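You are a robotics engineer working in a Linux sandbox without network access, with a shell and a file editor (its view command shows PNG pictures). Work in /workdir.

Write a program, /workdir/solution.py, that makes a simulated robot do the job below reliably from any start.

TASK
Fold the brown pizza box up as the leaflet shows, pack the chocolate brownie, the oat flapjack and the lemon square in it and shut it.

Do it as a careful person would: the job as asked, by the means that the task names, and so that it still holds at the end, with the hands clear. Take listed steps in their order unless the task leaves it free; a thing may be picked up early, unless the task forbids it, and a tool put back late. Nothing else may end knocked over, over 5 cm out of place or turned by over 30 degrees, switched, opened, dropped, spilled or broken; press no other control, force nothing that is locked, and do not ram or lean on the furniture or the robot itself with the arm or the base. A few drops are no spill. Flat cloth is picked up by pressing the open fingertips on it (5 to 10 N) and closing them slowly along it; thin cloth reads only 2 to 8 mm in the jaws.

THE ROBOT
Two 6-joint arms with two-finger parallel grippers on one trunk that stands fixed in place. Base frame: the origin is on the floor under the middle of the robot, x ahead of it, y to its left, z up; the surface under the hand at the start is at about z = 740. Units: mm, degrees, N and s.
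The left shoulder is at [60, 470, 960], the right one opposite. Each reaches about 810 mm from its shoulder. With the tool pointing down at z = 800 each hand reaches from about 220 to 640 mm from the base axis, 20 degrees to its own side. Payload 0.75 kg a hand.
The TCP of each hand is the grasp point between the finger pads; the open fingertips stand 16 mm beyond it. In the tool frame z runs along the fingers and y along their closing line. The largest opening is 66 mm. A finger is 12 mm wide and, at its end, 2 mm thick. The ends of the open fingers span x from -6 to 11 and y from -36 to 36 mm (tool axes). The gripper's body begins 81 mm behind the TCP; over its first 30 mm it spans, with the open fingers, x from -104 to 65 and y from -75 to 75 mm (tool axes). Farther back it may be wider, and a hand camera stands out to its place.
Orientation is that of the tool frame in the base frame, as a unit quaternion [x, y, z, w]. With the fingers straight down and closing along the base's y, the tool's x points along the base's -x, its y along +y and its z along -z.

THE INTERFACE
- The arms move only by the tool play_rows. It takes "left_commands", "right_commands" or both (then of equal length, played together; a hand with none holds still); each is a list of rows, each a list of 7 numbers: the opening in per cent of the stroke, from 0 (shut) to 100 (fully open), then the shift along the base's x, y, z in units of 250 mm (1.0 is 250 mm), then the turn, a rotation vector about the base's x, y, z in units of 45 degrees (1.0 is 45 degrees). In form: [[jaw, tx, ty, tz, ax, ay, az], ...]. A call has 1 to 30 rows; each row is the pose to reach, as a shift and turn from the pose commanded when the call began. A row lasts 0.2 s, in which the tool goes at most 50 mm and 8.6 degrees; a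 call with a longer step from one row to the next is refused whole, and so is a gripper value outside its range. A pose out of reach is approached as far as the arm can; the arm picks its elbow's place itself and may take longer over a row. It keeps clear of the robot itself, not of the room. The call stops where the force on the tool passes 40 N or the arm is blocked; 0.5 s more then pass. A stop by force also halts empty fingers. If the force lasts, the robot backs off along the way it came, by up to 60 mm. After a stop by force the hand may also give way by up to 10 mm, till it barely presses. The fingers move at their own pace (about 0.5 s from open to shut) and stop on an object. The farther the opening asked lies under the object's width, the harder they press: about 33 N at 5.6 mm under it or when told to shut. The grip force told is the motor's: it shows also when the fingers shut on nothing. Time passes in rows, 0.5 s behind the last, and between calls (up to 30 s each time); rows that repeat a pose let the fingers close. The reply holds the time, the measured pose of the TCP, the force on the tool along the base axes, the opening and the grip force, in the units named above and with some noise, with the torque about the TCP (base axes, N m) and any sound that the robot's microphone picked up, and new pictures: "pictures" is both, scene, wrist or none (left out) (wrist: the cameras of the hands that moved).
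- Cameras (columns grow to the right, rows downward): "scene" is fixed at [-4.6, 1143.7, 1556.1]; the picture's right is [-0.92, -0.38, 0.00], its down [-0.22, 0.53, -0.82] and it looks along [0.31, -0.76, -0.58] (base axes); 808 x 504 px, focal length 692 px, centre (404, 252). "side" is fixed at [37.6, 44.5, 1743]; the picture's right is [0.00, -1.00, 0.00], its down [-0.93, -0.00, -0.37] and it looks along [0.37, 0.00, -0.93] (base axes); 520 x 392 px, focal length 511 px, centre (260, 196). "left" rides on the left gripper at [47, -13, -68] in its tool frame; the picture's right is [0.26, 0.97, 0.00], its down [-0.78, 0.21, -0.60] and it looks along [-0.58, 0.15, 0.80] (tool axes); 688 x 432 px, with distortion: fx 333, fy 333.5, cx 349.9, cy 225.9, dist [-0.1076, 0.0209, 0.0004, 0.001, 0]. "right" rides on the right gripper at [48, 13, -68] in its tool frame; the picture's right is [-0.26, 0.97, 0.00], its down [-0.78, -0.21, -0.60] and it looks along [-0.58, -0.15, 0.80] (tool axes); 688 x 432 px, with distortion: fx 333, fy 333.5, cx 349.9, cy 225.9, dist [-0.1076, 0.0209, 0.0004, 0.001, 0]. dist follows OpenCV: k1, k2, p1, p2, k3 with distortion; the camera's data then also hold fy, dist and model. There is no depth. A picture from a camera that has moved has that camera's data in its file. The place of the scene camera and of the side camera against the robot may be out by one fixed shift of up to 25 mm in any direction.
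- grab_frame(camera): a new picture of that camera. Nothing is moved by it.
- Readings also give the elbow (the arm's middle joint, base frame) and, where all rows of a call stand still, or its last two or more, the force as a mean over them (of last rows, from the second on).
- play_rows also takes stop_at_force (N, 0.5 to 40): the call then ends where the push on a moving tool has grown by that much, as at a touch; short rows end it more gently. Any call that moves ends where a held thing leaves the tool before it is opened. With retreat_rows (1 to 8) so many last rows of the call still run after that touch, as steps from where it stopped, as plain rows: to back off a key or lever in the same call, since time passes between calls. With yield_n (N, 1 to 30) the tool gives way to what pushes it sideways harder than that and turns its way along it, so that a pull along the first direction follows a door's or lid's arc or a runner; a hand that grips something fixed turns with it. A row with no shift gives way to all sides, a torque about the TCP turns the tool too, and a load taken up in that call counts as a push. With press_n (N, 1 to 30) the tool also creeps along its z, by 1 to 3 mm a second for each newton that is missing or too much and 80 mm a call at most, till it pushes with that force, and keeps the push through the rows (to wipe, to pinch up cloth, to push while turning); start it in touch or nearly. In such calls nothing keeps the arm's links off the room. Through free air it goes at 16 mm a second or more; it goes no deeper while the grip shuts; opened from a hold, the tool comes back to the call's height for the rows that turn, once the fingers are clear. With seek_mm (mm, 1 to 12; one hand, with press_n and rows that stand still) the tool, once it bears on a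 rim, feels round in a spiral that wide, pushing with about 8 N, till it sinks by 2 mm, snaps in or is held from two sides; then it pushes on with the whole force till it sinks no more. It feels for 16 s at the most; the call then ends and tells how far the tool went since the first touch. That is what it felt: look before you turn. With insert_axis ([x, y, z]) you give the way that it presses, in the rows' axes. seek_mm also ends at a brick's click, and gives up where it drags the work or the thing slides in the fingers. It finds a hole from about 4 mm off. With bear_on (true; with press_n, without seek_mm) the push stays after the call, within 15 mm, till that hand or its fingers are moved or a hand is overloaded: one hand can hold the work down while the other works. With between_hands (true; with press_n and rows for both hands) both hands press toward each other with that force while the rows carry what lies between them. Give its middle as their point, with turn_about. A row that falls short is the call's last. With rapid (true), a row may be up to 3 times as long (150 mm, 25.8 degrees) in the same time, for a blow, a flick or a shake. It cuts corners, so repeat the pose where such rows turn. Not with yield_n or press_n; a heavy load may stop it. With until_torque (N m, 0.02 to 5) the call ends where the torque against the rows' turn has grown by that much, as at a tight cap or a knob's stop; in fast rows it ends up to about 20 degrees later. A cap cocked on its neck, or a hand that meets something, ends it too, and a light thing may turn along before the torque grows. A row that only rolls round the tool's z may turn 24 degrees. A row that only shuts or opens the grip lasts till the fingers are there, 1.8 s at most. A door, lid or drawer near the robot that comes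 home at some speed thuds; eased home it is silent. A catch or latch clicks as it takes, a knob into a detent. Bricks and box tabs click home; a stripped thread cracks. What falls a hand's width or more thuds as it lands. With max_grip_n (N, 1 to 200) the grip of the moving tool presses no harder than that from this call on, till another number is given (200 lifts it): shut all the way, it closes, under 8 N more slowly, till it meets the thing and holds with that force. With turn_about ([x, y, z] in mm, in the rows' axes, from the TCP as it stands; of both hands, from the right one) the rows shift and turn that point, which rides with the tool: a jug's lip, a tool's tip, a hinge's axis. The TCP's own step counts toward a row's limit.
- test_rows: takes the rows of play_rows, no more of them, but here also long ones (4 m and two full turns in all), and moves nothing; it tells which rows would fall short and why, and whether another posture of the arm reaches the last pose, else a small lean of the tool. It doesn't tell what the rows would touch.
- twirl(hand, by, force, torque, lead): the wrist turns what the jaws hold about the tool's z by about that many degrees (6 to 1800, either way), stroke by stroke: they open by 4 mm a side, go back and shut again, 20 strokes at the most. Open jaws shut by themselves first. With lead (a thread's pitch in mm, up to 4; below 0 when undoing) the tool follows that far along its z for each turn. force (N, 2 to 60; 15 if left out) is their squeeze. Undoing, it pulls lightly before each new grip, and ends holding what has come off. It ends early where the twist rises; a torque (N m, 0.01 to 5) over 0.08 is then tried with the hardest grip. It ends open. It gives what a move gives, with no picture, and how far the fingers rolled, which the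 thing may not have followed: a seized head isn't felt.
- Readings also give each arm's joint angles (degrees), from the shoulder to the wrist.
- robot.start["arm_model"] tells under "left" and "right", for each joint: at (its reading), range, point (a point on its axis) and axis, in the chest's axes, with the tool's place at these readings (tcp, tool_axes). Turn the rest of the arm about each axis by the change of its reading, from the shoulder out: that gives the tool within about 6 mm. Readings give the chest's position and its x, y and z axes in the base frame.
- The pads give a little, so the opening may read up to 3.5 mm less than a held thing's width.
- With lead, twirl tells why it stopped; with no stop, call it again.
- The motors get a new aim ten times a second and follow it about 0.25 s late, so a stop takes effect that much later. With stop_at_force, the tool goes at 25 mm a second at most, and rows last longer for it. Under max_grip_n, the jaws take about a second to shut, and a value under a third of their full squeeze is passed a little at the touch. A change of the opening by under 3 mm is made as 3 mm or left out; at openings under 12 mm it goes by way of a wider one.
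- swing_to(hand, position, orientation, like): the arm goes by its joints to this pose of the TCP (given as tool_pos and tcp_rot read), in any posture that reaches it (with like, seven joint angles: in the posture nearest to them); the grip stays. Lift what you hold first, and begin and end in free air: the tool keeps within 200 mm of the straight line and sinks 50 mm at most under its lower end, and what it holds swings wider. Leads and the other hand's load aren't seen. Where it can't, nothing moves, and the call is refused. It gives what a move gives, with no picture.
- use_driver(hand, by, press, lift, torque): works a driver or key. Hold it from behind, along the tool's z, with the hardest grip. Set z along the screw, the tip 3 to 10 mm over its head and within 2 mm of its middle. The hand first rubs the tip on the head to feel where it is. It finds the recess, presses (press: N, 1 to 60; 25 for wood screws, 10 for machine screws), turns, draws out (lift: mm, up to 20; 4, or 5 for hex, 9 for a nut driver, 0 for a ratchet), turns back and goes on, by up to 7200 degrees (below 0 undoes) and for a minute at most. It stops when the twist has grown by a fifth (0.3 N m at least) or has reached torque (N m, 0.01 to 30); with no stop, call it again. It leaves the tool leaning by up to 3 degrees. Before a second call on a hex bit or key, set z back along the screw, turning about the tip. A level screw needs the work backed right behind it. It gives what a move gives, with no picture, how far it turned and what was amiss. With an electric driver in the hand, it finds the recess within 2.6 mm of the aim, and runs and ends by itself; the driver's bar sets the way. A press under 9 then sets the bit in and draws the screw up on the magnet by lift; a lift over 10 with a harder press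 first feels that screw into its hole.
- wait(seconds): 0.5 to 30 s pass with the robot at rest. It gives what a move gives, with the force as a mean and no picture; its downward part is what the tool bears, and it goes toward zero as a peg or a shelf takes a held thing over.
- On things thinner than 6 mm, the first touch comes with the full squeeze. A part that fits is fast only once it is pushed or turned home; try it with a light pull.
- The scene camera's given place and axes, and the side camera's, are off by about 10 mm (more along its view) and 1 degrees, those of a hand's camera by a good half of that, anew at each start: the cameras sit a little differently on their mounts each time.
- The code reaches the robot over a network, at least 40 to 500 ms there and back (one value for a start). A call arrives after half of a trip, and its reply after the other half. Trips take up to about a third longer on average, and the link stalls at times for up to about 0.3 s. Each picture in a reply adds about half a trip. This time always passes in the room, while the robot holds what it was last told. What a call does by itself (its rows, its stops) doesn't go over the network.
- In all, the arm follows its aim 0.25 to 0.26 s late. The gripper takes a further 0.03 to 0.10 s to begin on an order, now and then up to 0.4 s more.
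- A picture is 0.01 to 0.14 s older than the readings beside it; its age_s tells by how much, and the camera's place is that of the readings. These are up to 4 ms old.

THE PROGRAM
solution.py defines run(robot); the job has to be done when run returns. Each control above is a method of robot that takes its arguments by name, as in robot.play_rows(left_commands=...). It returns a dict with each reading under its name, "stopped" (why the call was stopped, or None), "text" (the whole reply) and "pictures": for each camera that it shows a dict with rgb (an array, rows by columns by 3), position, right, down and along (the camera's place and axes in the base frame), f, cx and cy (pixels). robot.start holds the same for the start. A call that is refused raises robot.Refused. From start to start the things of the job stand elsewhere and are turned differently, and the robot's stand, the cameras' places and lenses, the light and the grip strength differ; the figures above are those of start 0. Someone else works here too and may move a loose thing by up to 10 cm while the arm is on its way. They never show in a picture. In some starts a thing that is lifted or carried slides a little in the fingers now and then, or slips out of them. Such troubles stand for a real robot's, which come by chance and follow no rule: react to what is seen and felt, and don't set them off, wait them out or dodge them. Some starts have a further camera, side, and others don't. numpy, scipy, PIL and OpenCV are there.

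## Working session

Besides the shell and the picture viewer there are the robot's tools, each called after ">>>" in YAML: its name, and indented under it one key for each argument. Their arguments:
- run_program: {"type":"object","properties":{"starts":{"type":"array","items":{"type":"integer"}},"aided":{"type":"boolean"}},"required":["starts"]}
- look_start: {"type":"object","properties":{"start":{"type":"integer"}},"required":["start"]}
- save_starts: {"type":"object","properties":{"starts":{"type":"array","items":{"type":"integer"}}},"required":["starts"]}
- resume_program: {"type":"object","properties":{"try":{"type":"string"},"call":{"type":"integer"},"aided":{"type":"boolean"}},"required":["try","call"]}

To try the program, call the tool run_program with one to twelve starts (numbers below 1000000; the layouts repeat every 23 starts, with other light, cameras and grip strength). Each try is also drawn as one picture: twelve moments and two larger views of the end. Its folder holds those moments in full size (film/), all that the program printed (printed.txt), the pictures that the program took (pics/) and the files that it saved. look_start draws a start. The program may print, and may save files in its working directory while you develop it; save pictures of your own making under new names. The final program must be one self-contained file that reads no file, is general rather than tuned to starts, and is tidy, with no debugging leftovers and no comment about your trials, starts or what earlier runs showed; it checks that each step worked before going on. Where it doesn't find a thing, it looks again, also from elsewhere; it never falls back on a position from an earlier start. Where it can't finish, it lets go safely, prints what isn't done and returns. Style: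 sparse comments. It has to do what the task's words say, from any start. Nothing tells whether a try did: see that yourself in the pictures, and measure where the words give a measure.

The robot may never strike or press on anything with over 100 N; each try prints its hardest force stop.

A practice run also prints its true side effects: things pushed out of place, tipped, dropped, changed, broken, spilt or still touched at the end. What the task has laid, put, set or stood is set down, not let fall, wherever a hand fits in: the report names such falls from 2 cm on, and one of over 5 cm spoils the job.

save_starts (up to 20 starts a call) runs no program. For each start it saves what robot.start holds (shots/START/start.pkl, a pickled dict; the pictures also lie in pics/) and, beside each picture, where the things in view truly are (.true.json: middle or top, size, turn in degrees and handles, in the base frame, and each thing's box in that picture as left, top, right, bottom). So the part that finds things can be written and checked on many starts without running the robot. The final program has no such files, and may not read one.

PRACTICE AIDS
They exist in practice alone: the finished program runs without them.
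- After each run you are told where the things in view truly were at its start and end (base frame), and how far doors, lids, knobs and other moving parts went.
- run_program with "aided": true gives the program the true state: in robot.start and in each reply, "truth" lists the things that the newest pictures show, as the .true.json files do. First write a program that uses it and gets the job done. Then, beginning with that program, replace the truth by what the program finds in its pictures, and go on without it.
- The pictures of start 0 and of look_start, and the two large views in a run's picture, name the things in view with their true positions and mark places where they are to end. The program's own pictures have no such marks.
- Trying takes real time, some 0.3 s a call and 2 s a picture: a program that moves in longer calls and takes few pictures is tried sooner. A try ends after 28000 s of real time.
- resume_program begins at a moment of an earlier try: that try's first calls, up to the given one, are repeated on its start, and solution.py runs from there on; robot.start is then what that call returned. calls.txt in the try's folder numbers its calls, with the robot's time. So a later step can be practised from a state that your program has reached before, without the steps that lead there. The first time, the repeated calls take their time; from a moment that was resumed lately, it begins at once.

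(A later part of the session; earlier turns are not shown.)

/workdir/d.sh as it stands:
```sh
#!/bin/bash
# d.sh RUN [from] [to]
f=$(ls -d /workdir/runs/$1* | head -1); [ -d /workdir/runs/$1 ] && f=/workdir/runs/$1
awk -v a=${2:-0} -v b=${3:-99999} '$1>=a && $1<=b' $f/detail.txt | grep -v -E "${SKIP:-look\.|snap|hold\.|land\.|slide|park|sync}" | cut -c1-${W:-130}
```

>>> run_program:
  starts: [24,29,30,31,36,45,35,43]
  aided: true

```text
start 24: the program ran to its end; ended at 1942 s after 775 calls; force stops 0; side effects: none; picture: runs/100_start24/film.png
truly, at the start (base frame, mm): brown pizza box middle [517.0, 308.0, 741.0], turned -8.0 degrees; chocolate brownie middle [443.0, -53.0, 758.0], turned -121.0 degrees; brown pizza box inside top [517.0, 309.0, 743.0], turned -8.0 degrees; oat flapjack middle [507.0, -101.0, 757.0], turned -131.0 degrees; lemon square middle [571.0, -149.0, 757.0], turned -124.0 degrees; brown pizza box left front ear middle [393.0, 210.0, 741.0], turned to -0.0 degrees (shut 90.0, open 0.0); brown pizza box front wall middle [500.0, 195.0, 741.0], turned to -0.0 degrees (shut 90.0, open 0.0); brown pizza box wall top middle [496.0, 168.0, 741.0], turned to -0.0 degrees (shut 90.0, open 0.0); brown pizza box left side middle [410.0, 323.0, 741.0], turned to 0.0 degrees (shut 90.0, open 0.0); brown pizza box inner wall middle [492.0, 142.0, 741.0], turned to 0.0 degrees (shut 90.0, open 0.0); brown pizza box right front ear middle [607.0, 178.0, 741.0], turned to -0.0 degrees (shut 90.0, open 0.0); brown pizza box right side middle [624.0, 292.0, 741.0], turned to 0.0 degrees (shut 90.0, open 0.0); brown pizza box left back ear middle [426.0, 435.0, 741.0], turned to 0.0 degrees (shut 90.0, open 0.0); brown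 pizza box back wall middle [533.0, 420.0, 741.0], turned to -0.0 degrees (shut 90.0, open 0.0); white serving board middle [507.0, -101.0, 744.0], turned -127.0 degrees; brown pizza box right back ear middle [640.0, 403.0, 741.0], turned to 0.0 degrees (shut 90.0, open 0.0)
truly, at the end (base frame, mm): brown pizza box middle [418.0, 110.0, 741.0], turned 1.0 degrees; chocolate brownie middle [456.0, 160.0, 753.0], turned -46.0 degrees; brown pizza box inside top [418.0, 112.0, 743.0], turned 1.0 degrees; oat flapjack middle [434.0, 83.0, 752.0], turned -83.0 degrees; lemon square middle [380.0, 78.0, 752.0], turned -81.0 degrees; brown pizza box left back ear middle [359.0, 195.0, 766.0], turned to 89.4 degrees (shut 90.0, open 0.0); brown pizza box back wall middle [416.0, 200.0, 766.0], turned to 87.5 degrees (shut 90.0, open 0.0); brown pizza box right back ear middle [474.0, 197.0, 766.0], turned to 89.4 degrees (shut 90.0, open 0.0); brown pizza box lid middle [418.0, 117.0, 788.0], turned to 93.3 degrees (shut 90.0, open 0.0); brown pizza box left lid wing middle [339.0, 113.0, 770.0], turned to 93.3 degrees (shut 90.0, open 0.0); brown pizza box left side middle [334.0, 108.0, 766.0], turned to 89.3 degrees (shut 90.0, open 0.0); brown pizza box right lid wing middle [495.0, 115.0, 770.0], turned to 96.2 degrees (shut 90.0, open 0.0); brown pizza box right side middle [502.0, 111.0, 766.0], turned to 89.3 degrees (shut 90.0, open 0.0); brown pizza box wall top middle [419.0, 24.0, 790.0], turned to 90.4 degrees (shut 90.0, open 0.0); brown pizza box lid flap middle [419.0, 32.0, 768.0], turned to 86.4 degrees (shut 90.0, open 0.0); brown pizza box inner wall middle [419.0, 28.0, 766.0], turned to 88.8 degrees (shut 90.0, open 0.0)
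truly, parts that move: brown pizza box left front ear turns from 90 (shut) to 0 (open) degrees: -0 at the start, -27.8 to 155.6 on the way, 89.6 at the end; brown pizza box front wall turns from 90 (shut) to 0 (open) degrees: -0 at the start, -1.6 to 90.6 on the way, 89.4 at the end; brown pizza box wall top turns from 90 (shut) to 0 (open) degrees: -0 at the start, -0.3 to 97.1 on the way, 90.4 at the end; brown pizza box left side turns from 90 (shut) to 0 (open) degrees: 0 at the start, 0 to 148.1 on the way, 89.3 at the end; brown pizza box inner wall turns from 90 (shut) to 0 (open) degrees: 0 at the start, 0 to 100.4 on the way, 88.8 at the end; brown pizza box right front ear turns from 90 (shut) to 0 (open) degrees: -0 at the start, -14.1 to 154.4 on the way, 89.6 at the end; brown pizza box right side turns from 90 (shut) to 0 (open) degrees: 0 at the start, 0 to 142.9 on the way, 89.3 at the end; brown pizza box left back ear turns from 90 (shut) to 0 (open) degrees: 0 at the start, -27.8 to 156.2 on the way, 89.4 at the end
60 survey; 190 sides; 232 ears; 281 front_wall; 293 wall_top; 347 double_wall; 584 lid_edges; 629 back_wall; 729 pack; 775 shut;

start 29: the program ran to its end; ended at 1423 s after 518 calls; force stops 0; side effects: none; picture: runs/100_start29/film.png
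truly, at the start (base frame, mm): brown pizza box middle [495.0, 247.0, 741.0], turned 20.0 degrees; chocolate brownie middle [468.0, -50.0, 758.0], turned -115.0 degrees; brown pizza box inside top [495.0, 249.0, 743.0], turned 20.0 degrees; oat flapjack middle [537.0, -91.0, 757.0], turned -125.0 degrees; lemon square middle [605.0, -132.0, 757.0], turned -118.0 degrees; brown pizza box left side middle [394.0, 210.0, 741.0], turned to 0.0 degrees (shut 90.0, open 0.0); brown pizza box left front ear middle [433.0, 102.0, 741.0], turned to -0.0 degrees (shut 90.0, open 0.0); brown pizza box left back ear middle [355.0, 316.0, 741.0], turned to 0.0 degrees (shut 90.0, open 0.0); brown pizza box front wall middle [534.0, 141.0, 741.0], turned to -0.0 degrees (shut 90.0, open 0.0); brown pizza box back wall middle [457.0, 354.0, 741.0], turned to -0.0 degrees (shut 90.0, open 0.0); brown pizza box wall top middle [543.0, 115.0, 741.0], turned to -0.0 degrees (shut 90.0, open 0.0); white serving board middle [537.0, -91.0, 744.0], turned -121.0 degrees; brown pizza box inner wall middle [553.0, 90.0, 741.0], turned to 0.0 degrees (shut 90.0, open 0.0); brown pizza box left lid wing middle [326.0, 425.0, 741.0], turned to 0.0 degrees (shut 90.0, open 0.0); brown pizza box right side middle [597.0, 284.0, 741.0], turned to 0.0 degrees (shut 90.0, open 0.0); brown pizza box lid middle [420.0, 455.0, 741.0], turned to 0.0 degrees (shut 90.0, open 0.0)
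truly, at the end (base frame, mm): brown pizza box middle [495.0, 247.0, 741.0], turned 20.0 degrees; chocolate brownie middle [468.0, -50.0, 758.0], turned -115.0 degrees; brown pizza box inside top [495.0, 249.0, 743.0], turned 20.0 degrees; oat flapjack middle [537.0, -91.0, 757.0], turned -125.0 degrees; lemon square middle [605.0, -132.0, 757.0], turned -118.0 degrees; brown pizza box left lid wing middle [326.0, 425.0, 741.0], turned to 0.0 degrees (shut 90.0, open 0.0); brown pizza box left back ear middle [355.0, 316.0, 741.0], turned to 0.0 degrees (shut 90.0, open 0.0); brown pizza box lid middle [420.0, 455.0, 741.0], turned to 0.0 degrees (shut 90.0, open 0.0); brown pizza box back wall middle [457.0, 354.0, 741.0], turned to -0.0 degrees (shut 90.0, open 0.0); brown pizza box left side middle [394.0, 210.0, 741.0], turned to 0.0 degrees (shut 90.0, open 0.0); brown pizza box lid flap middle [384.0, 552.0, 741.0], turned to 0.0 degrees (shut 90.0, open 0.0); brown pizza box right lid wing middle [511.0, 492.0, 741.0], turned to 0.0 degrees (shut 90.0, open 0.0); brown pizza box right back ear middle [558.0, 390.0, 741.0], turned to 0.0 degrees (shut 90.0, open 0.0); brown pizza box right side middle [597.0, 284.0, 741.0], turned to 0.0 degrees (shut 90.0, open 0.0); brown pizza box left front ear middle [433.0, 102.0, 741.0], turned to -0.0 degrees (shut 90.0, open 0.0); brown pizza box front wall middle [534.0, 141.0, 741.0], turned to -0.0 degrees (shut 90.0, open 0.0)
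truly, parts that move: brown pizza box left side turns from 90 (shut) to 0 (open) degrees: 0 at the start, 0 to 0 on the way, 0 at the end; brown pizza box left front ear turns from 90 (shut) to 0 (open) degrees: -0 at the start, -0 to -0 on the way, -0 at the end; brown pizza box left back ear turns from 90 (shut) to 0 (open) degrees: 0 at the start, 0 to 0 on the way, 0 at the end; brown pizza box front wall turns from 90 (shut) to 0 (open) degrees: -0 at the start, -0 to -0 on the way, -0 at the end; brown pizza box back wall turns from 90 (shut) to 0 (open) degrees: -0 at the start, -0 to -0 on the way, -0 at the end; brown pizza box wall top turns from 90 (shut) to 0 (open) degrees: -0 at the start, -0 to -0 on the way, -0 at the end; brown pizza box inner wall turns from 90 (shut) to 0 (open) degrees: 0 at the start, 0 to 0 on the way, 0 at the end; brown pizza box left lid wing turns from 90 (shut) to 0 (open) degrees: 0 at the start, 0 to 0 on the way, 0 at the end
172 the blank is not seen well enough; 344 the blank is not seen well enough; 516 TROUBLE the blank is not seen well enough ['persist', 'survey']

start 30: the program ran to its end; ended at 1036 s after 416 calls; force stops 0; side effects: bake box is still touched; bake box front is still touched; bake box inner is still touched; picture: runs/100_start30/film.png
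truly, at the start (base frame, mm): brown pizza box middle [518.0, 336.0, 741.0], turned -17.0 degrees; chocolate brownie middle [519.0, -2.0, 758.0], turned 121.0 degrees; brown pizza box inside top [518.0, 337.0, 743.0], turned -17.0 degrees; oat flapjack middle [446.0, -35.0, 757.0], turned 111.0 degrees; lemon square middle [373.0, -69.0, 757.0], turned 118.0 degrees; white serving board middle [446.0, -35.0, 744.0], turned 115.0 degrees; brown pizza box left front ear middle [381.0, 257.0, 741.0], turned to -0.0 degrees (shut 90.0, open 0.0); brown pizza box wall top middle [476.0, 201.0, 741.0], turned to -0.0 degrees (shut 90.0, open 0.0); brown pizza box front wall middle [484.0, 227.0, 741.0], turned to -0.0 degrees (shut 90.0, open 0.0); brown pizza box inner wall middle [468.0, 175.0, 741.0], turned to 0.0 degrees (shut 90.0, open 0.0); brown pizza box left side middle [414.0, 367.0, 741.0], turned to 0.0 degrees (shut 90.0, open 0.0); brown pizza box right front ear middle [587.0, 194.0, 741.0], turned to -0.0 degrees (shut 90.0, open 0.0); brown pizza box right side middle [621.0, 304.0, 741.0], turned to 0.0 degrees (shut 90.0, open 0.0); brown pizza box left back ear middle [448.0, 475.0, 741.0], turned to 0.0 degrees (shut 90.0, open 0.0); brown pizza box back wall middle [551.0, 444.0, 741.0], turned to -0.0 degrees (shut 90.0, open 0.0); leaflet middle [763.0, 210.0, 873.0], turned -94.0 degrees
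truly, at the end (base frame, mm): brown pizza box middle [382.0, 154.0, 741.0], turned 11.0 degrees; chocolate brownie middle [519.0, -2.0, 758.0], turned 121.0 degrees; brown pizza box inside top [381.0, 155.0, 743.0], turned 11.0 degrees; oat flapjack middle [446.0, -35.0, 757.0], turned 111.0 degrees; lemon square middle [370.0, -40.0, 757.0], turned 118.0 degrees; brown pizza box inner wall middle [396.0, 78.0, 768.0], turned to 85.8 degrees (shut 90.0, open 0.0); brown pizza box front wall middle [398.0, 66.0, 766.0], turned to 88.5 degrees (shut 90.0, open 0.0); brown pizza box wall top middle [398.0, 68.0, 790.0], turned to 78.9 degrees (shut 90.0, open 0.0); brown pizza box left front ear middle [343.0, 59.0, 766.0], turned to 89.5 degrees (shut 90.0, open 0.0); brown pizza box right front ear middle [452.0, 80.0, 766.0], turned to 89.5 degrees (shut 90.0, open 0.0); brown pizza box right back ear middle [423.0, 249.0, 766.0], turned to 89.8 degrees (shut 90.0, open 0.0); brown pizza box left back ear middle [309.0, 227.0, 766.0], turned to 90.7 degrees (shut 90.0, open 0.0); brown pizza box back wall middle [361.0, 265.0, 741.0], turned to 0.0 degrees (shut 90.0, open 0.0); brown pizza box right side middle [465.0, 169.0, 766.0], turned to 88.4 degrees (shut 90.0, open 0.0); brown pizza box left side middle [299.0, 138.0, 766.0], turned to 88.6 degrees (shut 90.0, open 0.0); white serving board middle [446.0, -35.0, 744.0], turned 115.0 degrees
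truly, parts that move: brown pizza box left front ear turns from 90 (shut) to 0 (open) degrees: -0 at the start, -26.1 to 156.1 on the way, 89.5 at the end; brown pizza box wall top turns from 90 (shut) to 0 (open) degrees: -0 at the start, -0.3 to 97.1 on the way, 78.9 at the end; brown pizza box front wall turns from 90 (shut) to 0 (open) degrees: -0 at the start, -1.5 to 90.5 on the way, 88.5 at the end; brown pizza box inner wall turns from 90 (shut) to 0 (open) degrees: 0 at the start, -0.2 to 99 on the way, 85.8 at the end; brown pizza box left side turns from 90 (shut) to 0 (open) degrees: 0 at the start, 0 to 147 on the way, 88.6 at the end; brown pizza box right front ear turns from 90 (shut) to 0 (open) degrees: -0 at the start, -18.1 to 155.9 on the way, 89.5 at the end; brown pizza box right side turns from 90 (shut) to 0 (open) degrees: 0 at the start, 0 to 144.2 on the way, 88.4 at the end; brown pizza box left back ear turns from 90 (shut) to 0 (open) degrees: 0 at the start, -26.5 to 156.4 on the way, 90.7 at the end
60 survey; 193 sides; 247 ears; 348 front_wall; 360 wall_top; 415 CRASH Refused('it found no way there; nothing moved') [('persist', 1274), ('double_wall', 1492), ('roll', 1505), ('move', 214), ('follow', 1817), ('follow', 222), ('play', 244), ('swing', 143), ('call', 1765), ('call', 67), ('_answer', 53)]

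start 31: the program ran to its end; ended at 2243 s after 836 calls; force stops 3, the hardest at 40 N; side effects: none; picture: runs/100_start31/film.png
truly, at the start (base frame, mm): brown pizza box middle [377.0, 170.0, 741.0], turned -36.0 degrees; chocolate brownie middle [462.0, -56.0, 758.0], turned -153.0 degrees; brown pizza box inside top [378.0, 171.0, 743.0], turned -36.0 degrees; oat flapjack middle [491.0, -131.0, 757.0], turned -163.0 degrees; lemon square middle [520.0, -205.0, 757.0], turned -156.0 degrees; brown pizza box front wall middle [311.0, 78.0, 741.0], turned to -0.0 degrees (shut 90.0, open 0.0); brown pizza box left side middle [290.0, 233.0, 741.0], turned to 0.0 degrees (shut 90.0, open 0.0); brown pizza box wall top middle [294.0, 56.0, 741.0], turned to -0.0 degrees (shut 90.0, open 0.0); brown pizza box left front ear middle [222.0, 140.0, 741.0], turned to -0.0 degrees (shut 90.0, open 0.0); brown pizza box inner wall middle [279.0, 34.0, 741.0], turned to 0.0 degrees (shut 90.0, open 0.0); brown pizza box right side middle [465.0, 106.0, 741.0], turned to 0.0 degrees (shut 90.0, open 0.0); brown pizza box right front ear middle [397.0, 13.0, 741.0], turned to -0.0 degrees (shut 90.0, open 0.0); brown pizza box back wall middle [444.0, 261.0, 741.0], turned to -0.0 degrees (shut 90.0, open 0.0); brown pizza box left back ear middle [356.0, 324.0, 741.0], turned to 0.0 degrees (shut 90.0, open 0.0); brown pizza box right back ear middle [531.0, 197.0, 741.0], turned to 0.0 degrees (shut 90.0, open 0.0); white serving board middle [491.0, -131.0, 744.0], turned -159.0 degrees
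truly, at the end (base frame, mm): brown pizza box middle [401.0, 97.0, 741.0], turned 0.0 degrees; chocolate brownie middle [438.0, 83.0, 753.0], turned -135.0 degrees; brown pizza box inside top [401.0, 99.0, 743.0], turned 0.0 degrees; oat flapjack middle [400.0, 140.0, 752.0], turned -128.0 degrees; lemon square middle [361.0, 65.0, 752.0], turned 168.0 degrees; brown pizza box left back ear middle [344.0, 183.0, 766.0], turned to 89.4 degrees (shut 90.0, open 0.0); brown pizza box back wall middle [401.0, 188.0, 766.0], turned to 87.5 degrees (shut 90.0, open 0.0); brown pizza box right back ear middle [459.0, 183.0, 766.0], turned to 89.4 degrees (shut 90.0, open 0.0); brown pizza box lid middle [401.0, 105.0, 788.0], turned to 93.8 degrees (shut 90.0, open 0.0); brown pizza box left lid wing middle [323.0, 102.0, 769.0], turned to 92.6 degrees (shut 90.0, open 0.0); brown pizza box left side middle [317.0, 98.0, 766.0], turned to 89.6 degrees (shut 90.0, open 0.0); brown pizza box right lid wing middle [478.0, 102.0, 769.0], turned to 97.8 degrees (shut 90.0, open 0.0); brown pizza box right side middle [486.0, 97.0, 766.0], turned to 89.4 degrees (shut 90.0, open 0.0); brown pizza box wall top middle [401.0, 11.0, 790.0], turned to 90.4 degrees (shut 90.0, open 0.0); brown pizza box lid flap middle [401.0, 20.0, 766.0], turned to 85.9 degrees (shut 90.0, open 0.0); brown pizza box inner wall middle [401.0, 15.0, 766.0], turned to 88.7 degrees (shut 90.0, open 0.0)
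truly, parts that move: brown pizza box front wall turns from 90 (shut) to 0 (open) degrees: -0 at the start, -2.4 to 90.6 on the way, 89.4 at the end; brown pizza box left side turns from 90 (shut) to 0 (open) degrees: 0 at the start, 0 to 148.2 on the way, 89.6 at the end; brown pizza box wall top turns from 90 (shut) to 0 (open) degrees: -0 at the start, -0.3 to 99.7 on the way, 90.4 at the end; brown pizza box left front ear turns from 90 (shut) to 0 (open) degrees: -0 at the start, -27.8 to 155.9 on the way, 89.6 at the end; brown pizza box inner wall turns from 90 (shut) to 0 (open) degrees: 0 at the start, -0.4 to 109.3 on the way, 88.7 at the end; brown pizza box right side turns from 90 (shut) to 0 (open) degrees: 0 at the start, 0 to 141.5 on the way, 89.4 at the end; brown pizza box right front ear turns from 90 (shut) to 0 (open) degrees: -0 at the start, -11.3 to 154.1 on the way, 89.6 at the end; brown pizza box back wall turns from 90 (shut) to 0 (open) degrees: -0 at the start, -0.4 to 90.5 on the way, 87.5 at the end
58 survey; 85 the left hand was stopped:  40 N; 174 sides; 216 ears; 323 front_wall; 335 wall_top; 363 the right hand was stopped:  40 N; 383 the left hand was stopped:  40 N; 412 double_wall; 612 lid_edges; 647 back_wall; 780 pack; 836 shut;

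start 36: the program ran to its end; ended at 2172 s after 841 calls; force stops 0; side effects: none; picture: runs/100_start36/film.png
truly, at the start (base frame, mm): brown pizza box middle [450.0, 52.0, 741.0], turned 17.0 degrees; chocolate brownie middle [497.0, -303.0, 758.0], turned -35.0 degrees; brown pizza box inside top [450.0, 54.0, 743.0], turned 17.0 degrees; oat flapjack middle [549.0, -242.0, 757.0], turned -45.0 degrees; lemon square middle [601.0, -182.0, 757.0], turned -38.0 degrees; brown pizza box left side middle [347.0, 20.0, 741.0], turned to 0.0 degrees (shut 90.0, open 0.0); brown pizza box left back ear middle [314.0, 128.0, 741.0], turned to 0.0 degrees (shut 90.0, open 0.0); brown pizza box back wall middle [417.0, 160.0, 741.0], turned to -0.0 degrees (shut 90.0, open 0.0); white serving board middle [549.0, -242.0, 744.0], turned -41.0 degrees; brown pizza box left front ear middle [380.0, -90.0, 741.0], turned to -0.0 degrees (shut 90.0, open 0.0); brown pizza box left lid wing middle [290.0, 238.0, 741.0], turned to 0.0 degrees (shut 90.0, open 0.0); brown pizza box front wall middle [483.0, -56.0, 741.0], turned to -0.0 degrees (shut 90.0, open 0.0); brown pizza box lid middle [385.0, 264.0, 741.0], turned to -0.0 degrees (shut 90.0, open 0.0); brown pizza box right side middle [553.0, 84.0, 741.0], turned to 0.0 degrees (shut 90.0, open 0.0); brown pizza box wall top middle [491.0, -83.0, 741.0], turned to -0.0 degrees (shut 90.0, open 0.0); brown pizza box right back ear middle [520.0, 191.0, 741.0], turned to 0.0 degrees (shut 90.0, open 0.0)
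truly, at the end (base frame, mm): brown pizza box middle [395.0, 102.0, 741.0], turned -1.0 degrees; chocolate brownie middle [354.0, 68.0, 753.0], turned -47.0 degrees; brown pizza box inside top [395.0, 104.0, 743.0], turned -1.0 degrees; oat flapjack middle [423.0, 94.0, 752.0], turned -22.0 degrees; lemon square middle [356.0, 143.0, 752.0], turned -7.0 degrees; brown pizza box lid middle [395.0, 110.0, 790.0], turned to 92.3 degrees (shut 90.0, open 0.0); brown pizza box back wall middle [397.0, 193.0, 766.0], turned to 87.4 degrees (shut 90.0, open 0.0); brown pizza box left back ear middle [340.0, 189.0, 766.0], turned to 89.4 degrees (shut 90.0, open 0.0); brown pizza box left lid wing middle [317.0, 108.0, 771.0], turned to 94.5 degrees (shut 90.0, open 0.0); brown pizza box right back ear middle [454.0, 187.0, 766.0], turned to 89.4 degrees (shut 90.0, open 0.0); brown pizza box left side middle [311.0, 104.0, 766.0], turned to 89.9 degrees (shut 90.0, open 0.0); brown pizza box right lid wing middle [473.0, 105.0, 771.0], turned to 95.1 degrees (shut 90.0, open 0.0); brown pizza box right side middle [480.0, 101.0, 766.0], turned to 89.3 degrees (shut 90.0, open 0.0); brown pizza box wall top middle [394.0, 16.0, 790.0], turned to 90.4 degrees (shut 90.0, open 0.0); brown pizza box lid flap middle [394.0, 25.0, 771.0], turned to 87.2 degrees (shut 90.0, open 0.0); brown pizza box inner wall middle [394.0, 20.0, 766.0], turned to 88.7 degrees (shut 90.0, open 0.0)
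truly, parts that move: brown pizza box left side turns from 90 (shut) to 0 (open) degrees: 0 at the start, 0 to 141 on the way, 89.9 at the end; brown pizza box left back ear turns from 90 (shut) to 0 (open) degrees: 0 at the start, -10.6 to 155.7 on the way, 89.4 at the end; brown pizza box back wall turns from 90 (shut) to 0 (open) degrees: -0 at the start, -0.5 to 90.5 on the way, 87.4 at the end; brown pizza box left front ear turns from 90 (shut) to 0 (open) degrees: -0 at the start, -10.3 to 155.6 on the way, 89.6 at the end; brown pizza box left lid wing turns from 90 (shut) to 0 (open) degrees: 0 at the start, 0 to 157.6 on the way, 94.5 at the end; brown pizza box front wall turns from 90 (shut) to 0 (open) degrees: -0 at the start, -2.9 to 90.5 on the way, 89.4 at the end; brown pizza box lid turns from 90 (shut) to 0 (open) degrees: -0 at the start, -0.1 to 92.3 on the way, 92.3 at the end; brown pizza box right side turns from 90 (shut) to 0 (open) degrees: 0 at the start, 0 to 142.5 on the way, 89.3 at the end
60 survey; 192 sides; 235 ears; 347 front_wall; 359 wall_top; 415 double_wall; 624 lid_edges; 659 back_wall; 768 pack; 841 shut;

start 45: the program ran to its end; ended at 2384 s after 985 calls; force stops 2, the hardest at 40 N; side effects: bake flapjack broken; picture: runs/100_start45/film.png
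truly, at the start (base frame, mm): brown pizza box middle [308.0, 284.0, 741.0], turned 18.0 degrees; chocolate brownie middle [436.0, -184.0, 758.0], turned 46.0 degrees; brown pizza box inside top [307.0, 286.0, 743.0], turned 18.0 degrees; oat flapjack middle [385.0, -123.0, 757.0], turned 36.0 degrees; lemon square middle [333.0, -62.0, 757.0], turned 43.0 degrees; leaflet middle [671.0, 322.0, 873.0], turned -76.0 degrees; brown pizza box right side middle [411.0, 317.0, 741.0], turned to 0.0 degrees (shut 90.0, open 0.0); brown pizza box right front ear middle [446.0, 208.0, 741.0], turned to -0.0 degrees (shut 90.0, open 0.0); brown pizza box right back ear middle [376.0, 425.0, 741.0], turned to 0.0 degrees (shut 90.0, open 0.0); brown pizza box front wall middle [343.0, 176.0, 741.0], turned to -0.0 degrees (shut 90.0, open 0.0); brown pizza box back wall middle [273.0, 392.0, 741.0], turned to -0.0 degrees (shut 90.0, open 0.0); brown pizza box wall top middle [351.0, 150.0, 741.0], turned to -0.0 degrees (shut 90.0, open 0.0); brown pizza box inner wall middle [360.0, 125.0, 741.0], turned to 0.0 degrees (shut 90.0, open 0.0); brown pizza box right lid wing middle [332.0, 528.0, 741.0], turned to 0.0 degrees (shut 90.0, open 0.0); white serving board middle [385.0, -123.0, 744.0], turned 40.0 degrees; brown pizza box left front ear middle [241.0, 141.0, 741.0], turned to -0.0 degrees (shut 90.0, open 0.0)
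truly, at the end (base frame, mm): brown pizza box middle [370.0, 110.0, 741.0], turned -1.0 degrees; chocolate brownie middle [329.0, 92.0, 753.0], turned 28.0 degrees; brown pizza box inside top [370.0, 112.0, 743.0], turned -1.0 degrees; oat flapjack middle [371.0, 149.0, 750.0], turned 90.0 degrees; lemon square middle [342.0, -51.0, 757.0], turned 45.0 degrees; brown pizza box lid flap middle [375.0, 363.0, 897.0], turned to 60.6 degrees (shut 90.0, open 0.0); brown pizza box left lid wing middle [295.0, 294.0, 841.0], turned to 93.2 degrees (shut 90.0, open 0.0); brown pizza box lid middle [374.0, 301.0, 825.0], turned to -0.5 degrees (shut 90.0, open 0.0); brown pizza box right lid wing middle [452.0, 291.0, 841.0], turned to 94.6 degrees (shut 90.0, open 0.0); brown pizza box back wall middle [372.0, 218.0, 757.0], turned to 39.5 degrees (shut 90.0, open 0.0); brown pizza box left back ear middle [315.0, 197.0, 766.0], turned to 90.0 degrees (shut 90.0, open 0.0); brown pizza box right back ear middle [429.0, 195.0, 766.0], turned to 89.8 degrees (shut 90.0, open 0.0); brown pizza box left side middle [286.0, 111.0, 766.0], turned to 89.5 degrees (shut 90.0, open 0.0); brown pizza box right side middle [455.0, 108.0, 766.0], turned to 89.3 degrees (shut 90.0, open 0.0); leaflet middle [673.0, 322.0, 873.0], turned -76.0 degrees; white serving board middle [396.0, -110.0, 744.0], turned 42.0 degrees
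truly, parts that move: brown pizza box right side turns from 90 (shut) to 0 (open) degrees: 0 at the start, 0 to 141.9 on the way, 89.3 at the end; brown pizza box right front ear turns from 90 (shut) to 0 (open) degrees: -0 at the start, -12 to 153.8 on the way, 89.6 at the end; brown pizza box right back ear turns from 90 (shut) to 0 (open) degrees: 0 at the start, -12.3 to 153.6 on the way, 89.8 at the end; brown pizza box front wall turns from 90 (shut) to 0 (open) degrees: -0 at the start, -1.3 to 90.6 on the way, 89.4 at the end; brown pizza box back wall turns from 90 (shut) to 0 (open) degrees: -0 at the start, -0.7 to 90.5 on the way, 39.5 at the end; brown pizza box wall top turns from 90 (shut) to 0 (open) degrees: -0 at the start, -0.3 to 101 on the way, 90.6 at the end; brown pizza box inner wall turns from 90 (shut) to 0 (open) degrees: 0 at the start, 0 to 106 on the way, 88.5 at the end; brown pizza box right lid wing turns from 90 (shut) to 0 (open) degrees: 0 at the start, 0 to 160.4 on the way, 94.6 at the end
58 survey; 96 the left hand was stopped:  40 N; 198 sides; 251 ears; 329 front_wall; 341 wall_top; 371 the right hand was stopped:  40 N; 402 double_wall; 600 lid_edges; 635 back_wall; 733 the right hand was stopped: stopped in row 5 (right hand): the held thing left the tool; the commanded pose is now the measured one; 778 the right hand was stopped: stopped in row 5 (right hand): the held thing left the tool; the commanded pose is now the measured one; 983 TROUBLE the oat flapjack does not get into the box ['persist', 'pack']

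start 35: the program ran to its end; ended at 2045 s after 842 calls; force stops 0; side effects: none; picture: runs/100_start35/film.png
truly, at the start (base frame, mm): brown pizza box middle [505.0, 173.0, 741.0], turned -2.0 degrees; chocolate brownie middle [377.0, -156.0, 758.0], turned -148.0 degrees; brown pizza box inside top [505.0, 174.0, 743.0], turned -2.0 degrees; oat flapjack middle [412.0, -228.0, 757.0], turned -158.0 degrees; lemon square middle [448.0, -299.0, 757.0], turned -151.0 degrees; brown pizza box left front ear middle [393.0, 62.0, 741.0], turned to -0.0 degrees (shut 90.0, open 0.0); brown pizza box left side middle [397.0, 177.0, 741.0], turned to 0.0 degrees (shut 90.0, open 0.0); brown pizza box front wall middle [501.0, 59.0, 741.0], turned to -0.0 degrees (shut 90.0, open 0.0); brown pizza box wall top middle [499.0, 32.0, 741.0], turned to -0.0 degrees (shut 90.0, open 0.0); brown pizza box inner wall middle [498.0, 5.0, 741.0], turned to 0.0 degrees (shut 90.0, open 0.0); white serving board middle [412.0, -228.0, 744.0], turned -154.0 degrees; brown pizza box left back ear middle [401.0, 289.0, 741.0], turned to 0.0 degrees (shut 90.0, open 0.0); brown pizza box back wall middle [509.0, 286.0, 741.0], turned to -0.0 degrees (shut 90.0, open 0.0); brown pizza box right front ear middle [608.0, 54.0, 741.0], turned to -0.0 degrees (shut 90.0, open 0.0); brown pizza box right side middle [613.0, 168.0, 741.0], turned to 0.0 degrees (shut 90.0, open 0.0); brown pizza box left lid wing middle [415.0, 401.0, 741.0], turned to 0.0 degrees (shut 90.0, open 0.0)
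truly, at the end (base frame, mm): brown pizza box middle [402.0, 106.0, 741.0], turned -1.0 degrees; chocolate brownie middle [362.0, 70.0, 753.0], turned -137.0 degrees; brown pizza box inside top [402.0, 107.0, 743.0], turned -1.0 degrees; oat flapjack middle [384.0, 143.0, 752.0], turned -149.0 degrees; lemon square middle [440.0, 70.0, 752.0], turned -141.0 degrees; brown pizza box left back ear middle [346.0, 192.0, 766.0], turned to 89.6 degrees (shut 90.0, open 0.0); brown pizza box back wall middle [403.0, 196.0, 766.0], turned to 87.4 degrees (shut 90.0, open 0.0); brown pizza box right back ear middle [461.0, 190.0, 766.0], turned to 89.6 degrees (shut 90.0, open 0.0); brown pizza box lid middle [402.0, 113.0, 789.0], turned to 93.1 degrees (shut 90.0, open 0.0); brown pizza box left lid wing middle [324.0, 111.0, 770.0], turned to 93.7 degrees (shut 90.0, open 0.0); brown pizza box left side middle [318.0, 107.0, 766.0], turned to 89.7 degrees (shut 90.0, open 0.0); brown pizza box right lid wing middle [479.0, 108.0, 770.0], turned to 97.6 degrees (shut 90.0, open 0.0); white serving board middle [412.0, -228.0, 744.0], turned -154.0 degrees; brown pizza box right side middle [486.0, 104.0, 766.0], turned to 89.3 degrees (shut 90.0, open 0.0); brown pizza box wall top middle [401.0, 20.0, 790.0], turned to 90.4 degrees (shut 90.0, open 0.0); brown pizza box lid flap middle [401.0, 28.0, 768.0], turned to 86.5 degrees (shut 90.0, open 0.0)
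truly, parts that move: brown pizza box left front ear turns from 90 (shut) to 0 (open) degrees: -0 at the start, -24.6 to 155 on the way, 89.6 at the end; brown pizza box left side turns from 90 (shut) to 0 (open) degrees: 0 at the start, 0 to 146.5 on the way, 89.7 at the end; brown pizza box front wall turns from 90 (shut) to 0 (open) degrees: -0 at the start, -2.5 to 90.5 on the way, 89.4 at the end; brown pizza box wall top turns from 90 (shut) to 0 (open) degrees: -0 at the start, -0.3 to 97.1 on the way, 90.4 at the end; brown pizza box inner wall turns from 90 (shut) to 0 (open) degrees: 0 at the start, 0 to 105.8 on the way, 88.7 at the end; brown pizza box left back ear turns from 90 (shut) to 0 (open) degrees: 0 at the start, -25 to 155.7 on the way, 89.6 at the end; brown pizza box back wall turns from 90 (shut) to 0 (open) degrees: -0 at the start, -0.4 to 90.5 on the way, 87.4 at the end; brown pizza box right front ear turns from 90 (shut) to 0 (open) degrees: -0 at the start, -12 to 149.2 on the way, 89.6 at the end
60 survey; 192 sides; 234 ears; 284 front_wall; 296 wall_top; 377 double_wall; 642 lid_edges; 677 back_wall; 786 pack; 842 shut;

start 43: the program ran to its end; ended at 2243 s after 849 calls; force stops 0; side effects: bake brownie broken; picture: runs/100_start43/film.png
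truly, at the start (base frame, mm): brown pizza box middle [355.0, 76.0, 741.0], turned -19.0 degrees; chocolate brownie middle [536.0, -206.0, 758.0], turned 89.0 degrees; brown pizza box inside top [356.0, 77.0, 743.0], turned -19.0 degrees; oat flapjack middle [456.0, -197.0, 757.0], turned 79.0 degrees; lemon square middle [377.0, -187.0, 757.0], turned 86.0 degrees; white serving board middle [456.0, -197.0, 744.0], turned 83.0 degrees; brown pizza box front wall middle [318.0, -31.0, 741.0], turned to -0.0 degrees (shut 90.0, open 0.0); brown pizza box left front ear middle [215.0, 3.0, 741.0], turned to -0.0 degrees (shut 90.0, open 0.0); brown pizza box wall top middle [309.0, -57.0, 741.0], turned to -0.0 degrees (shut 90.0, open 0.0); brown pizza box left side middle [253.0, 112.0, 741.0], turned to 0.0 degrees (shut 90.0, open 0.0); brown pizza box inner wall middle [300.0, -82.0, 741.0], turned to 0.0 degrees (shut 90.0, open 0.0); brown pizza box right front ear middle [419.0, -69.0, 741.0], turned to -0.0 degrees (shut 90.0, open 0.0); brown pizza box right side middle [457.0, 40.0, 741.0], turned to 0.0 degrees (shut 90.0, open 0.0); brown pizza box back wall middle [393.0, 183.0, 741.0], turned to -0.0 degrees (shut 90.0, open 0.0); brown pizza box left back ear middle [291.0, 218.0, 741.0], turned to 0.0 degrees (shut 90.0, open 0.0); brown pizza box right back ear middle [495.0, 146.0, 741.0], turned to 0.0 degrees (shut 90.0, open 0.0)
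truly, at the end (base frame, mm): brown pizza box middle [397.0, 106.0, 741.0], turned 0.0 degrees; chocolate brownie middle [362.0, 68.0, 750.0], turned 128.0 degrees; brown pizza box inside top [397.0, 107.0, 743.0], turned 0.0 degrees; oat flapjack middle [425.0, 97.0, 752.0], turned 95.0 degrees; lemon square middle [360.0, 147.0, 752.0], turned 89.0 degrees; brown pizza box back wall middle [397.0, 195.0, 766.0], turned to 89.7 degrees (shut 90.0, open 0.0); brown pizza box right back ear middle [454.0, 192.0, 766.0], turned to 89.6 degrees (shut 90.0, open 0.0); brown pizza box left back ear middle [340.0, 191.0, 765.0], turned to 90.0 degrees (shut 90.0, open 0.0); brown pizza box lid middle [397.0, 111.0, 786.0], turned to 92.6 degrees (shut 90.0, open 0.0); brown pizza box right lid wing middle [474.0, 109.0, 768.0], turned to 97.5 degrees (shut 90.0, open 0.0); brown pizza box right side middle [481.0, 106.0, 766.0], turned to 89.4 degrees (shut 90.0, open 0.0); brown pizza box left lid wing middle [320.0, 108.0, 768.0], turned to 97.5 degrees (shut 90.0, open 0.0); brown pizza box left side middle [313.0, 105.0, 766.0], turned to 90.4 degrees (shut 90.0, open 0.0); white serving board middle [456.0, -197.0, 744.0], turned 83.0 degrees; brown pizza box wall top middle [397.0, 20.0, 789.0], turned to 90.8 degrees (shut 90.0, open 0.0); brown pizza box lid flap middle [397.0, 27.0, 763.0], turned to 87.6 degrees (shut 90.0, open 0.0)
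truly, parts that move: brown pizza box front wall turns from 90 (shut) to 0 (open) degrees: -0 at the start, -1.8 to 90.6 on the way, 89.4 at the end; brown pizza box left front ear turns from 90 (shut) to 0 (open) degrees: -0 at the start, -22.6 to 155.4 on the way, 89.6 at the end; brown pizza box wall top turns from 90 (shut) to 0 (open) degrees: -0 at the start, -0.3 to 99.7 on the way, 90.8 at the end; brown pizza box left side turns from 90 (shut) to 0 (open) degrees: 0 at the start, 0 to 145.8 on the way, 90.4 at the end; brown pizza box inner wall turns from 90 (shut) to 0 (open) degrees: 0 at the start, -0.2 to 108.9 on the way, 88.4 at the end; brown pizza box right front ear turns from 90 (shut) to 0 (open) degrees: -0 at the start, -22.9 to 153.9 on the way, 89.6 at the end; brown pizza box right side turns from 90 (shut) to 0 (open) degrees: 0 at the start, 0 to 146 on the way, 89.4 at the end; brown pizza box back wall turns from 90 (shut) to 0 (open) degrees: -0 at the start, -0.6 to 90.5 on the way, 89.7 at the end
58 survey; 184 sides; 228 ears; 324 front_wall; 336 wall_top; 417 double_wall; 627 lid_edges; 662 back_wall; 771 pack; 849 shut;
```

```bash
cd /workdir; SKIP='snap|hold\.|park|sync|gaze|slide\.(move|go)|hover|land\.|leave|touch| 170 | see' W=150 ./d.sh 100_start45 635 800 | head -60; echo; SKIP='snap|hold\.|park|sync|gaze|slide\.(move|go)|hover|land\.|leave|touch| 170 | see' W=150 ./d.sh 100_start43 662 715 | head -40
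```

```text
635 == back_wall box 385,135,-1 LS=89 RS=90 FW=88 WT=90 IW=90 BW=41 FL=61 LW=92 RW=95 LFE=92 RFE=90 LBE=88 RBE=92
640 spot chocolate brownie 12 err [8.6 4.8] z8 0.6 1.00
642 spot lemon square 12 err [6.9 2. ] z8 0.7 1.00
670 spot oat flapjack 12 err [8.7 5. ] z0 0.5 1.00
685 spot chocolate brownie 12 err [7.9 4.5] z8 0.7 1.00
685 carry chocolate brownie [ 443.9 -179.5  748. ] right 25 0 [-39.5 -15.5] -18
687 carry.carry.go r[  91 -310  114] F[-10  -4   0] w66/0
688 carry.carry.move r[  91 -310  114] F[-10  -3   1] w66/0
689 spot chocolate brownie 12 err [9.1 5.2] z8 0.6 1.00
690 carry.carry.move r[  79 -296   40] F[2 1 3] w66/0
691 carry.carry.move r[  70 -287   13] F[1 1 3] w66/0
692 carry.carry.grip r[  68 -286   11] F[0 0 3] w40/4 brow[ 436 -185  758]46
693 carry.carry.move r[  66 -289   37] F[ 2  1 -6] w40/3 brow[ 434 -187  785]46t1
694 carry.carry.move r[-43 -14  64] F[-10 -14   1] w40/4 brow[-40 -18  72]29
695 carry.carry.move r[-42 -14  18] F[2 3 3] w40/4 brow[-39 -18  26]28
696 carry.carry.move r[-43 -15   5] F[-10 -13   4] w40/4 brow[-40 -19  13]28t1
697 carry.carry.grip r[-43 -14   5] F[1 2 2] w58/0 T 366,104,-1 brow[-41 -19  13]28
698 carry.carry.move r[-44 -15  33] F[ 3  4 -5] w58/0 T 365,103,-1 brow[-40 -19  13]28
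699 carry.carry.move r[-31 -34 105] F[ 2  2 -3] w58/0
709 spot chocolate brownie 12 err [5.  3.9] z3 0.8 1.00
724 spot oat flapjack 12 err [8.6 5.1] z0 0.6 1.00
724 carry oat flapjack [423.6 -70.9 740. ] right -25 0 [ 33.1 -29.1] 40
726 carry.carry.go r[   7 -208   92] F[ 6  8 -4] w66/0
727 carry.carry.move r[   7 -209   93] F[ 6  7 -3] w66/0
728 spot oat flapjack 12 err [11.1  6.2] z0 0.6 1.00
729 carry.carry.move r[  47 -183   31] F[-6 -7  3] w53/0
730 carry.carry.move r[  58 -175   10] F[ -9 -10  12] w53/0 flap[418 -73 755]32t1 squa[337 -57 757]42
731 carry.carry.grip r[  65 -177   10] F[-6 -9 10] w33/2 T 365,106,-1 brow[-41 -19  13]28 flap[424 -77 755]32t1 squa[337 -54 757]43
732 carry.carry.move r[  59 -176   42] F[-1 -1 -1] w13/0 flap[420 -75 755]33t1
732 STOP carry.carry.move r[  59 -176   42] F[-1 -1 -1] w13/0 stopped in row 5 (right hand): the held thing left the tool; the commanded pose is now t
733 carry.move.restore l[-37 270 264] F[ 0  1 -4] w66/0
733 the right hand was stopped: stopped in row 5 (right hand): the held thing left the tool; the commanded pose is now the measured one; trying again
736 retire.withdraw.move r[  62 -173   49] F[ 0  1 -6] w0/24
737 retire.withdraw.move r[  55 -176   87] F[ 6  9 -4] w0/24
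738 retire.withdraw.move r[  54 -176  189] F[ 2  3 -4] w0/24
749 spot chocolate brownie 12 err [5.8 4.3] z3 0.7 1.00
754 spot oat flapjack 12 err [8.6 4.8] z0 0.6 1.00
756 spot lemon square 12 err [6.3 2.6] z8 0.1 1.00
761 spot chocolate brownie 12 err [5.6 3.9] z3 0.5 1.00
769 spot oat flapjack 12 err [8.6 5.1] z0 0.5 1.00
769 carry oat flapjack [428.6 -69.9 740. ] right -25 0 [ 33.1 -29.1] 41
771 carry.carry.go r[  15 -209   93] F[ 7  8 -3] w66/0
772 carry.carry.move r[  16 -210   93] F[ 6  8 -3] w66/0
773 spot oat flapjack 12 err [11.8  6.4] z0 0.8 1.00
774 carry.carry.move r[  55 -186   32] F[-5 -6  3] w54/0
775 carry.carry.move r[  68 -176   11] F[ -9 -10  12] w54/0 T 365,107,-1 brow[-40 -19  13]28 flap[423 -73 755]35t1 squa[339 -54 757]44
776 carry.carry.grip r[  71 -176   11] F[-5 -5  8] w33/2 T 365,108,-1 brow[-41 -19  13]28 flap[425 -74 755]33t1 squa[340 -53 757]45
777 carry.carry.move r[  68 -178   41] F[0 1 0] w0/18
777 STOP carry.carry.move r[  68 -178   41] F[0 1 0] w0/18 stopped in row 5 (right hand): the held thing left the tool; the commanded pose is now the
778 carry.move.restore l[-38 267 263] F[ 2  0 -3] w66/0
778 the right hand was stopped: stopped in row 5 (right hand): the held thing left the tool; the commanded pose is now the measured one; trying again
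781 retire.withdraw.move r[  70 -175   46] F[ 1  1 -5] w0/18
782 retire.withdraw.move r[  63 -178   86] F[ 6  9 -4] w0/18
783 retire.withdraw.move r[  64 -178  189] F[ 2  0 -5] w0/18
794 spot chocolate brownie 12 err [5.7 3.3] z3 0.4 1.00
799 spot lemon square 12 err [6.5 2.8] z8 0.5 1.00

662 == back_wall box 412,111,5 LS=89 RS=91 FW=88 WT=90 IW=90 BW=42 LID=-1 FL=49 LW=96 RW=98 LFE=91 RFE=90 LBE=88 RBE=92
667 spot chocolate brownie 12 err [-0.2 -3.2] z8 -0.2 1.00
669 spot oat flapjack 12 err [ 0.4 -1.9] z8 0.1 1.00
674 spot lemon square 12 err [-0.1 -2.3] z8 -0.2 1.00
689 spot chocolate brownie 12 err [-0.1 -3.1] z8 -0.3 1.00
689 carry chocolate brownie [ 535.9 -209.1  748. ] right 5 0 [-39.5 -35.5] 44
691 carry.carry.go r[ 157 -213  117] F[-12  -7  -1] w66/0
692 carry.carry.move r[ 158 -213  117] F[-12  -6  -1] w66/0
693 spot chocolate brownie 12 err [-0.5 -2.4] z8 0.1 1.00
694 carry.carry.move r[ 165 -213   41] F[0 1 2] w66/0
695 carry.carry.move r[ 162 -214   11] F[2 1 4] w66/0
696 carry.carry.grip r[ 161 -214    8] F[1 0 4] w42/2 brow[ 536 -208  758]90
697 carry.carry.move r[ 162 -214   36] F[ 3  1 -6] w42/2 brow[ 537 -208  786]89
698 carry.carry.move r[-42 -37  64] F[-7 -9  0] w42/2 brow[-40 -33  71]134t2
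699 carry.carry.move r[-42 -38  18] F[1 1 3] w42/2 brow[-40 -34  25]134t1
700 carry.carry.move r[-42 -38   6] F[1 0 4] w42/2 brow[-40 -34  13]134
701 carry.carry.grip r[-42 -38   5] F[3 2 2] w58/0 T 367,2,1
702 carry.carry.move r[-41 -37  36] F[ 2  2 -5] w58/0 T 366,1,1
703 carry.carry.move r[-38 -33 108] F[ 1  1 -5] w58/0
713 spot chocolate brownie 12 err [ 0.9 -1.4] z3 0.2 1.00
```

```bash
cd /workdir; grep -E "flap\[" runs/100_start45/detail.txt | head -6 | cut -c1-170; echo; SKIP='snap|hold\.|park|sync|gaze|slide\.(move|go)|hover|land\.|leave|touch| 170 ' W=170 ./d.sh 100_start43 771 860 | head -60
```

```text
1 survey.sync.swing T 308,284,18 brow[ 436 -184  758]46 flap[ 385 -123  757]36 squa[333 -62 757]43
277 front_wall.move r[   8 -198   18] F[-7 -9 18] w0/25 flap[ 391 -114  755]36
278 front_wall.move r[  -6 -171   31] F[ 0  1 -6] w0/25 flap[ 393 -114  755]36t1 WT=4 IW=17
296 front_wall.move r[   7 -200   17] F[-6 -8 19] w0/26 flap[ 398 -105  753]36t1 squa[333 -61 757]43
297 front_wall.move r[  -6 -170   31] F[ 0  2 -6] w0/26 flap[405 -95 755]35t1
315 front_wall.move r[   6 -199   15] F[ -7 -11  17] w0/26 flap[410 -88 753]34t1

771 spot lemon square 12 err [ 1.3 -2.5] z3 -1.2 1.00
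771 == pack box 364,-0,1 LS=89 RS=89 FW=90 WT=90 IW=90 BW=39 FL=49 LW=96 RW=97 LFE=91 RFE=90 LBE=88 RBE=92
781 see2 True 398,107,0 
785 tuck_lid.push_lid.go l[-13 264 204] F[-6  0 -1] w0/17
786 tuck_lid.push_lid.go l[  1 303 218] F[-1 -1  1] w0/17
787 tuck_lid.push_lid.move l[ -2 269  92] F[1 1 2] w0/18
788 tuck_lid.push_lid.move l[ -2 226 136] F[ 0  0 -6] w0/18 LID=-0
789 tuck_lid.push_lid.move l[  0 -43 133] F[-7  6  1] w0/17 flap[28 -9 13]95 squa[-37  41  13]89 LID=58
790 shut.tuck_lid.move r[  0 -94  61] F[ 5  6 -5] w0/0 flap[28 -9 12]95 squa[-37  41  12]89
791 shut.tuck_lid.move r[   1 -136   92] F[ 7  7 -5] w0/0
792 shut.tuck_lid.go r[   0 -115  182] F[ 2  2 -5] w32/0
793 shut.tuck_lid.move r[ -1 -75 153] F[-7 -8  2] w32/0
794 shut.tuck_lid.move r[  0 -77 125] F[1 1 4] w32/0 LID=63 FL=53
795 shut.tuck_lid.move l[  0 -44 181] F[ 2 -1 -5] w0/17
796 shut.tuck_lid.go l[ -1 123 147] F[ 7 -4 -2] w0/17 BW=90
797 shut.tuck_lid.move l[ -3 111  10] F[-3  2  3] w0/17
798 shut.tuck_lid.move l[ 2 95  0] F[-3  4 25] w0/17 T 397,107,0 squa[-38  41  12]89 FL=57
799 shut.tuck_lid.move r[  1 -75 121] F[-6 -7  3] w32/0 FL=65
800 shut.tuck_lid.move r[  0 -72 116] F[-5 -8  3] w32/0 FL=74
801 shut.tuck_lid.move r[  1 -67 114] F[ -5 -10   3] w32/1 LID=62 FL=87
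802 shut.tuck_lid.move r[ -2 -60 112] F[ -7 -11   2] w32/1 FL=100
803 shut.tuck_lid.move r[ -2 -55 110] F[ -7 -10   3] w32/1 LID=61 FL=111
804 shut.tuck_lid.move r[ -2 -54 111] F[ 1 -1  3] w32/1 FL=112
805 shut.tuck_lid.move r[ -2 -54 110] F[-1 -2  1] w32/1 squa[-37  41  12]89
805 STOP shut.tuck_lid.move r[ -2 -54 110] F[-1 -2  1] w32/1 stopped in row 1 (right hand): the held thing left the tool; the commanded pose is now the
806 tuck_lid.move.restore l[ 2 95  0] F[ 4 -2 17] w0/17
807 tuck_lid.move.swing
808 shut.tuck_lid.move r[ -2 -54 110] F[-2 -4  3] w32/1
809 shut.tuck_lid.move r[ -3 -59  98] F[ 1 -3  5] w33/2 LID=66 FL=109
810 shut.tuck_lid.move r[ -3 -62  86] F[ 1 -1  6] w32/1 LID=71 FL=107
811 shut.tuck_lid.move r[ -2 -65  74] F[2 0 4] w33/2 LID=76 FL=106
812 shut.tuck_lid.move r[ -2 -65  67] F[-1 -3  4] w33/2 squa[-38  41  12]89 LID=78
813 shut.tuck_lid.move r[ -2 -66  63] F[ 0 -3  5] w33/2 LID=80
814 shut.tuck_lid.move r[ -3 -69  62] F[3 4 0] w32/0 LID=82 FL=95
814 STOP shut.tuck_lid.move r[ -3 -69  62] F[3 4 0] w32/0 stopped in row 6 (right hand): the held thing left the tool; the commanded pose is now the
815 tuck_lid.move.restore l[ 2 95  0] F[ 5 -3 14] w0/17
816 tuck_lid.move.swing
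817 shut.tuck_lid.move r[ -3 -69  61] F[-5 -5  2] w32/0
818 shut.tuck_lid.move r[ -4 -74  62] F[-8 -9  2] w40/0 brow[-41 -39  13]129
819 shut.tuck_lid.move r[ -4 -81  61] F[ -8 -11   3] w54/0
820 tuck_lid.sink.move r[ -2 -80  51] F[ -8 -10  11] w54/0 brow[-41 -38  12]129t3 LID=86 FL=93
821 tuck_lid.sink.move r[ -1 -78  50] F[-1 -2 12] w54/0 brow[-41 -38  11]129t1
822 tuck_lid.sink.move r[ -1 -79  50] F[ 0  0 13] w55/0 brow[-41 -38  10]129t1
823 tuck_lid.sink.move r[ -1 -79  48] F[-1 -1 14] w55/2 brow[-40 -38   9]129t1
824 tuck_lid.sink.move r[ -1 -79  47] F[ 1  1 14] w55/2 brow[-40 -38   8]129t2 LID=88
825 tuck_lid.sink.move r[ -1 -80  46] F[-2 -1 14] w55/3 FL=92
826 shut.tuck_lid.wait brow[-35 -38  10]128t1 LID=92 FL=88
827 shut.tuck_lid.move r[  0 -83  56] F[ 2  2 -5] w54/0
828 shut.tuck_lid.move r[  1 -82 152] F[ 2  2 -4] w54/0
829 shut.tuck_lid.move l[  4 123 135] F[ 1 -1 -5] w0/17 T 397,106,0 squa[-37  41  12]89
835 see2 False 399,103,0 BW=90(90) LID=90(93)
837 see3 False 399,103,0 BW=88(90) LID=90(93)
839 see3 False 399,103,0 BW=89(90) LID=90(93)
841 see3 False 399,103,0 BW=89(90) LID=90(93)
843 see3 False 399,103,-0 BW=88(90) LID=90(93)
845 see3 False 399,103,-0 BW=88(90) LID=90(93)
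847 see3 False 399,103,-0 BW=89(90) LID=90(93)
849 see3 False 399,103,0 BW=90(90) LID=90(93)
849 == shut box 399,103,0 LS=89 RS=89 FW=90 WT=91 IW=90 BW=90 LID=90(93) FL=90 LW=96 RW=97 LFE=91 RFE=90 LBE=89 RBE=92
```

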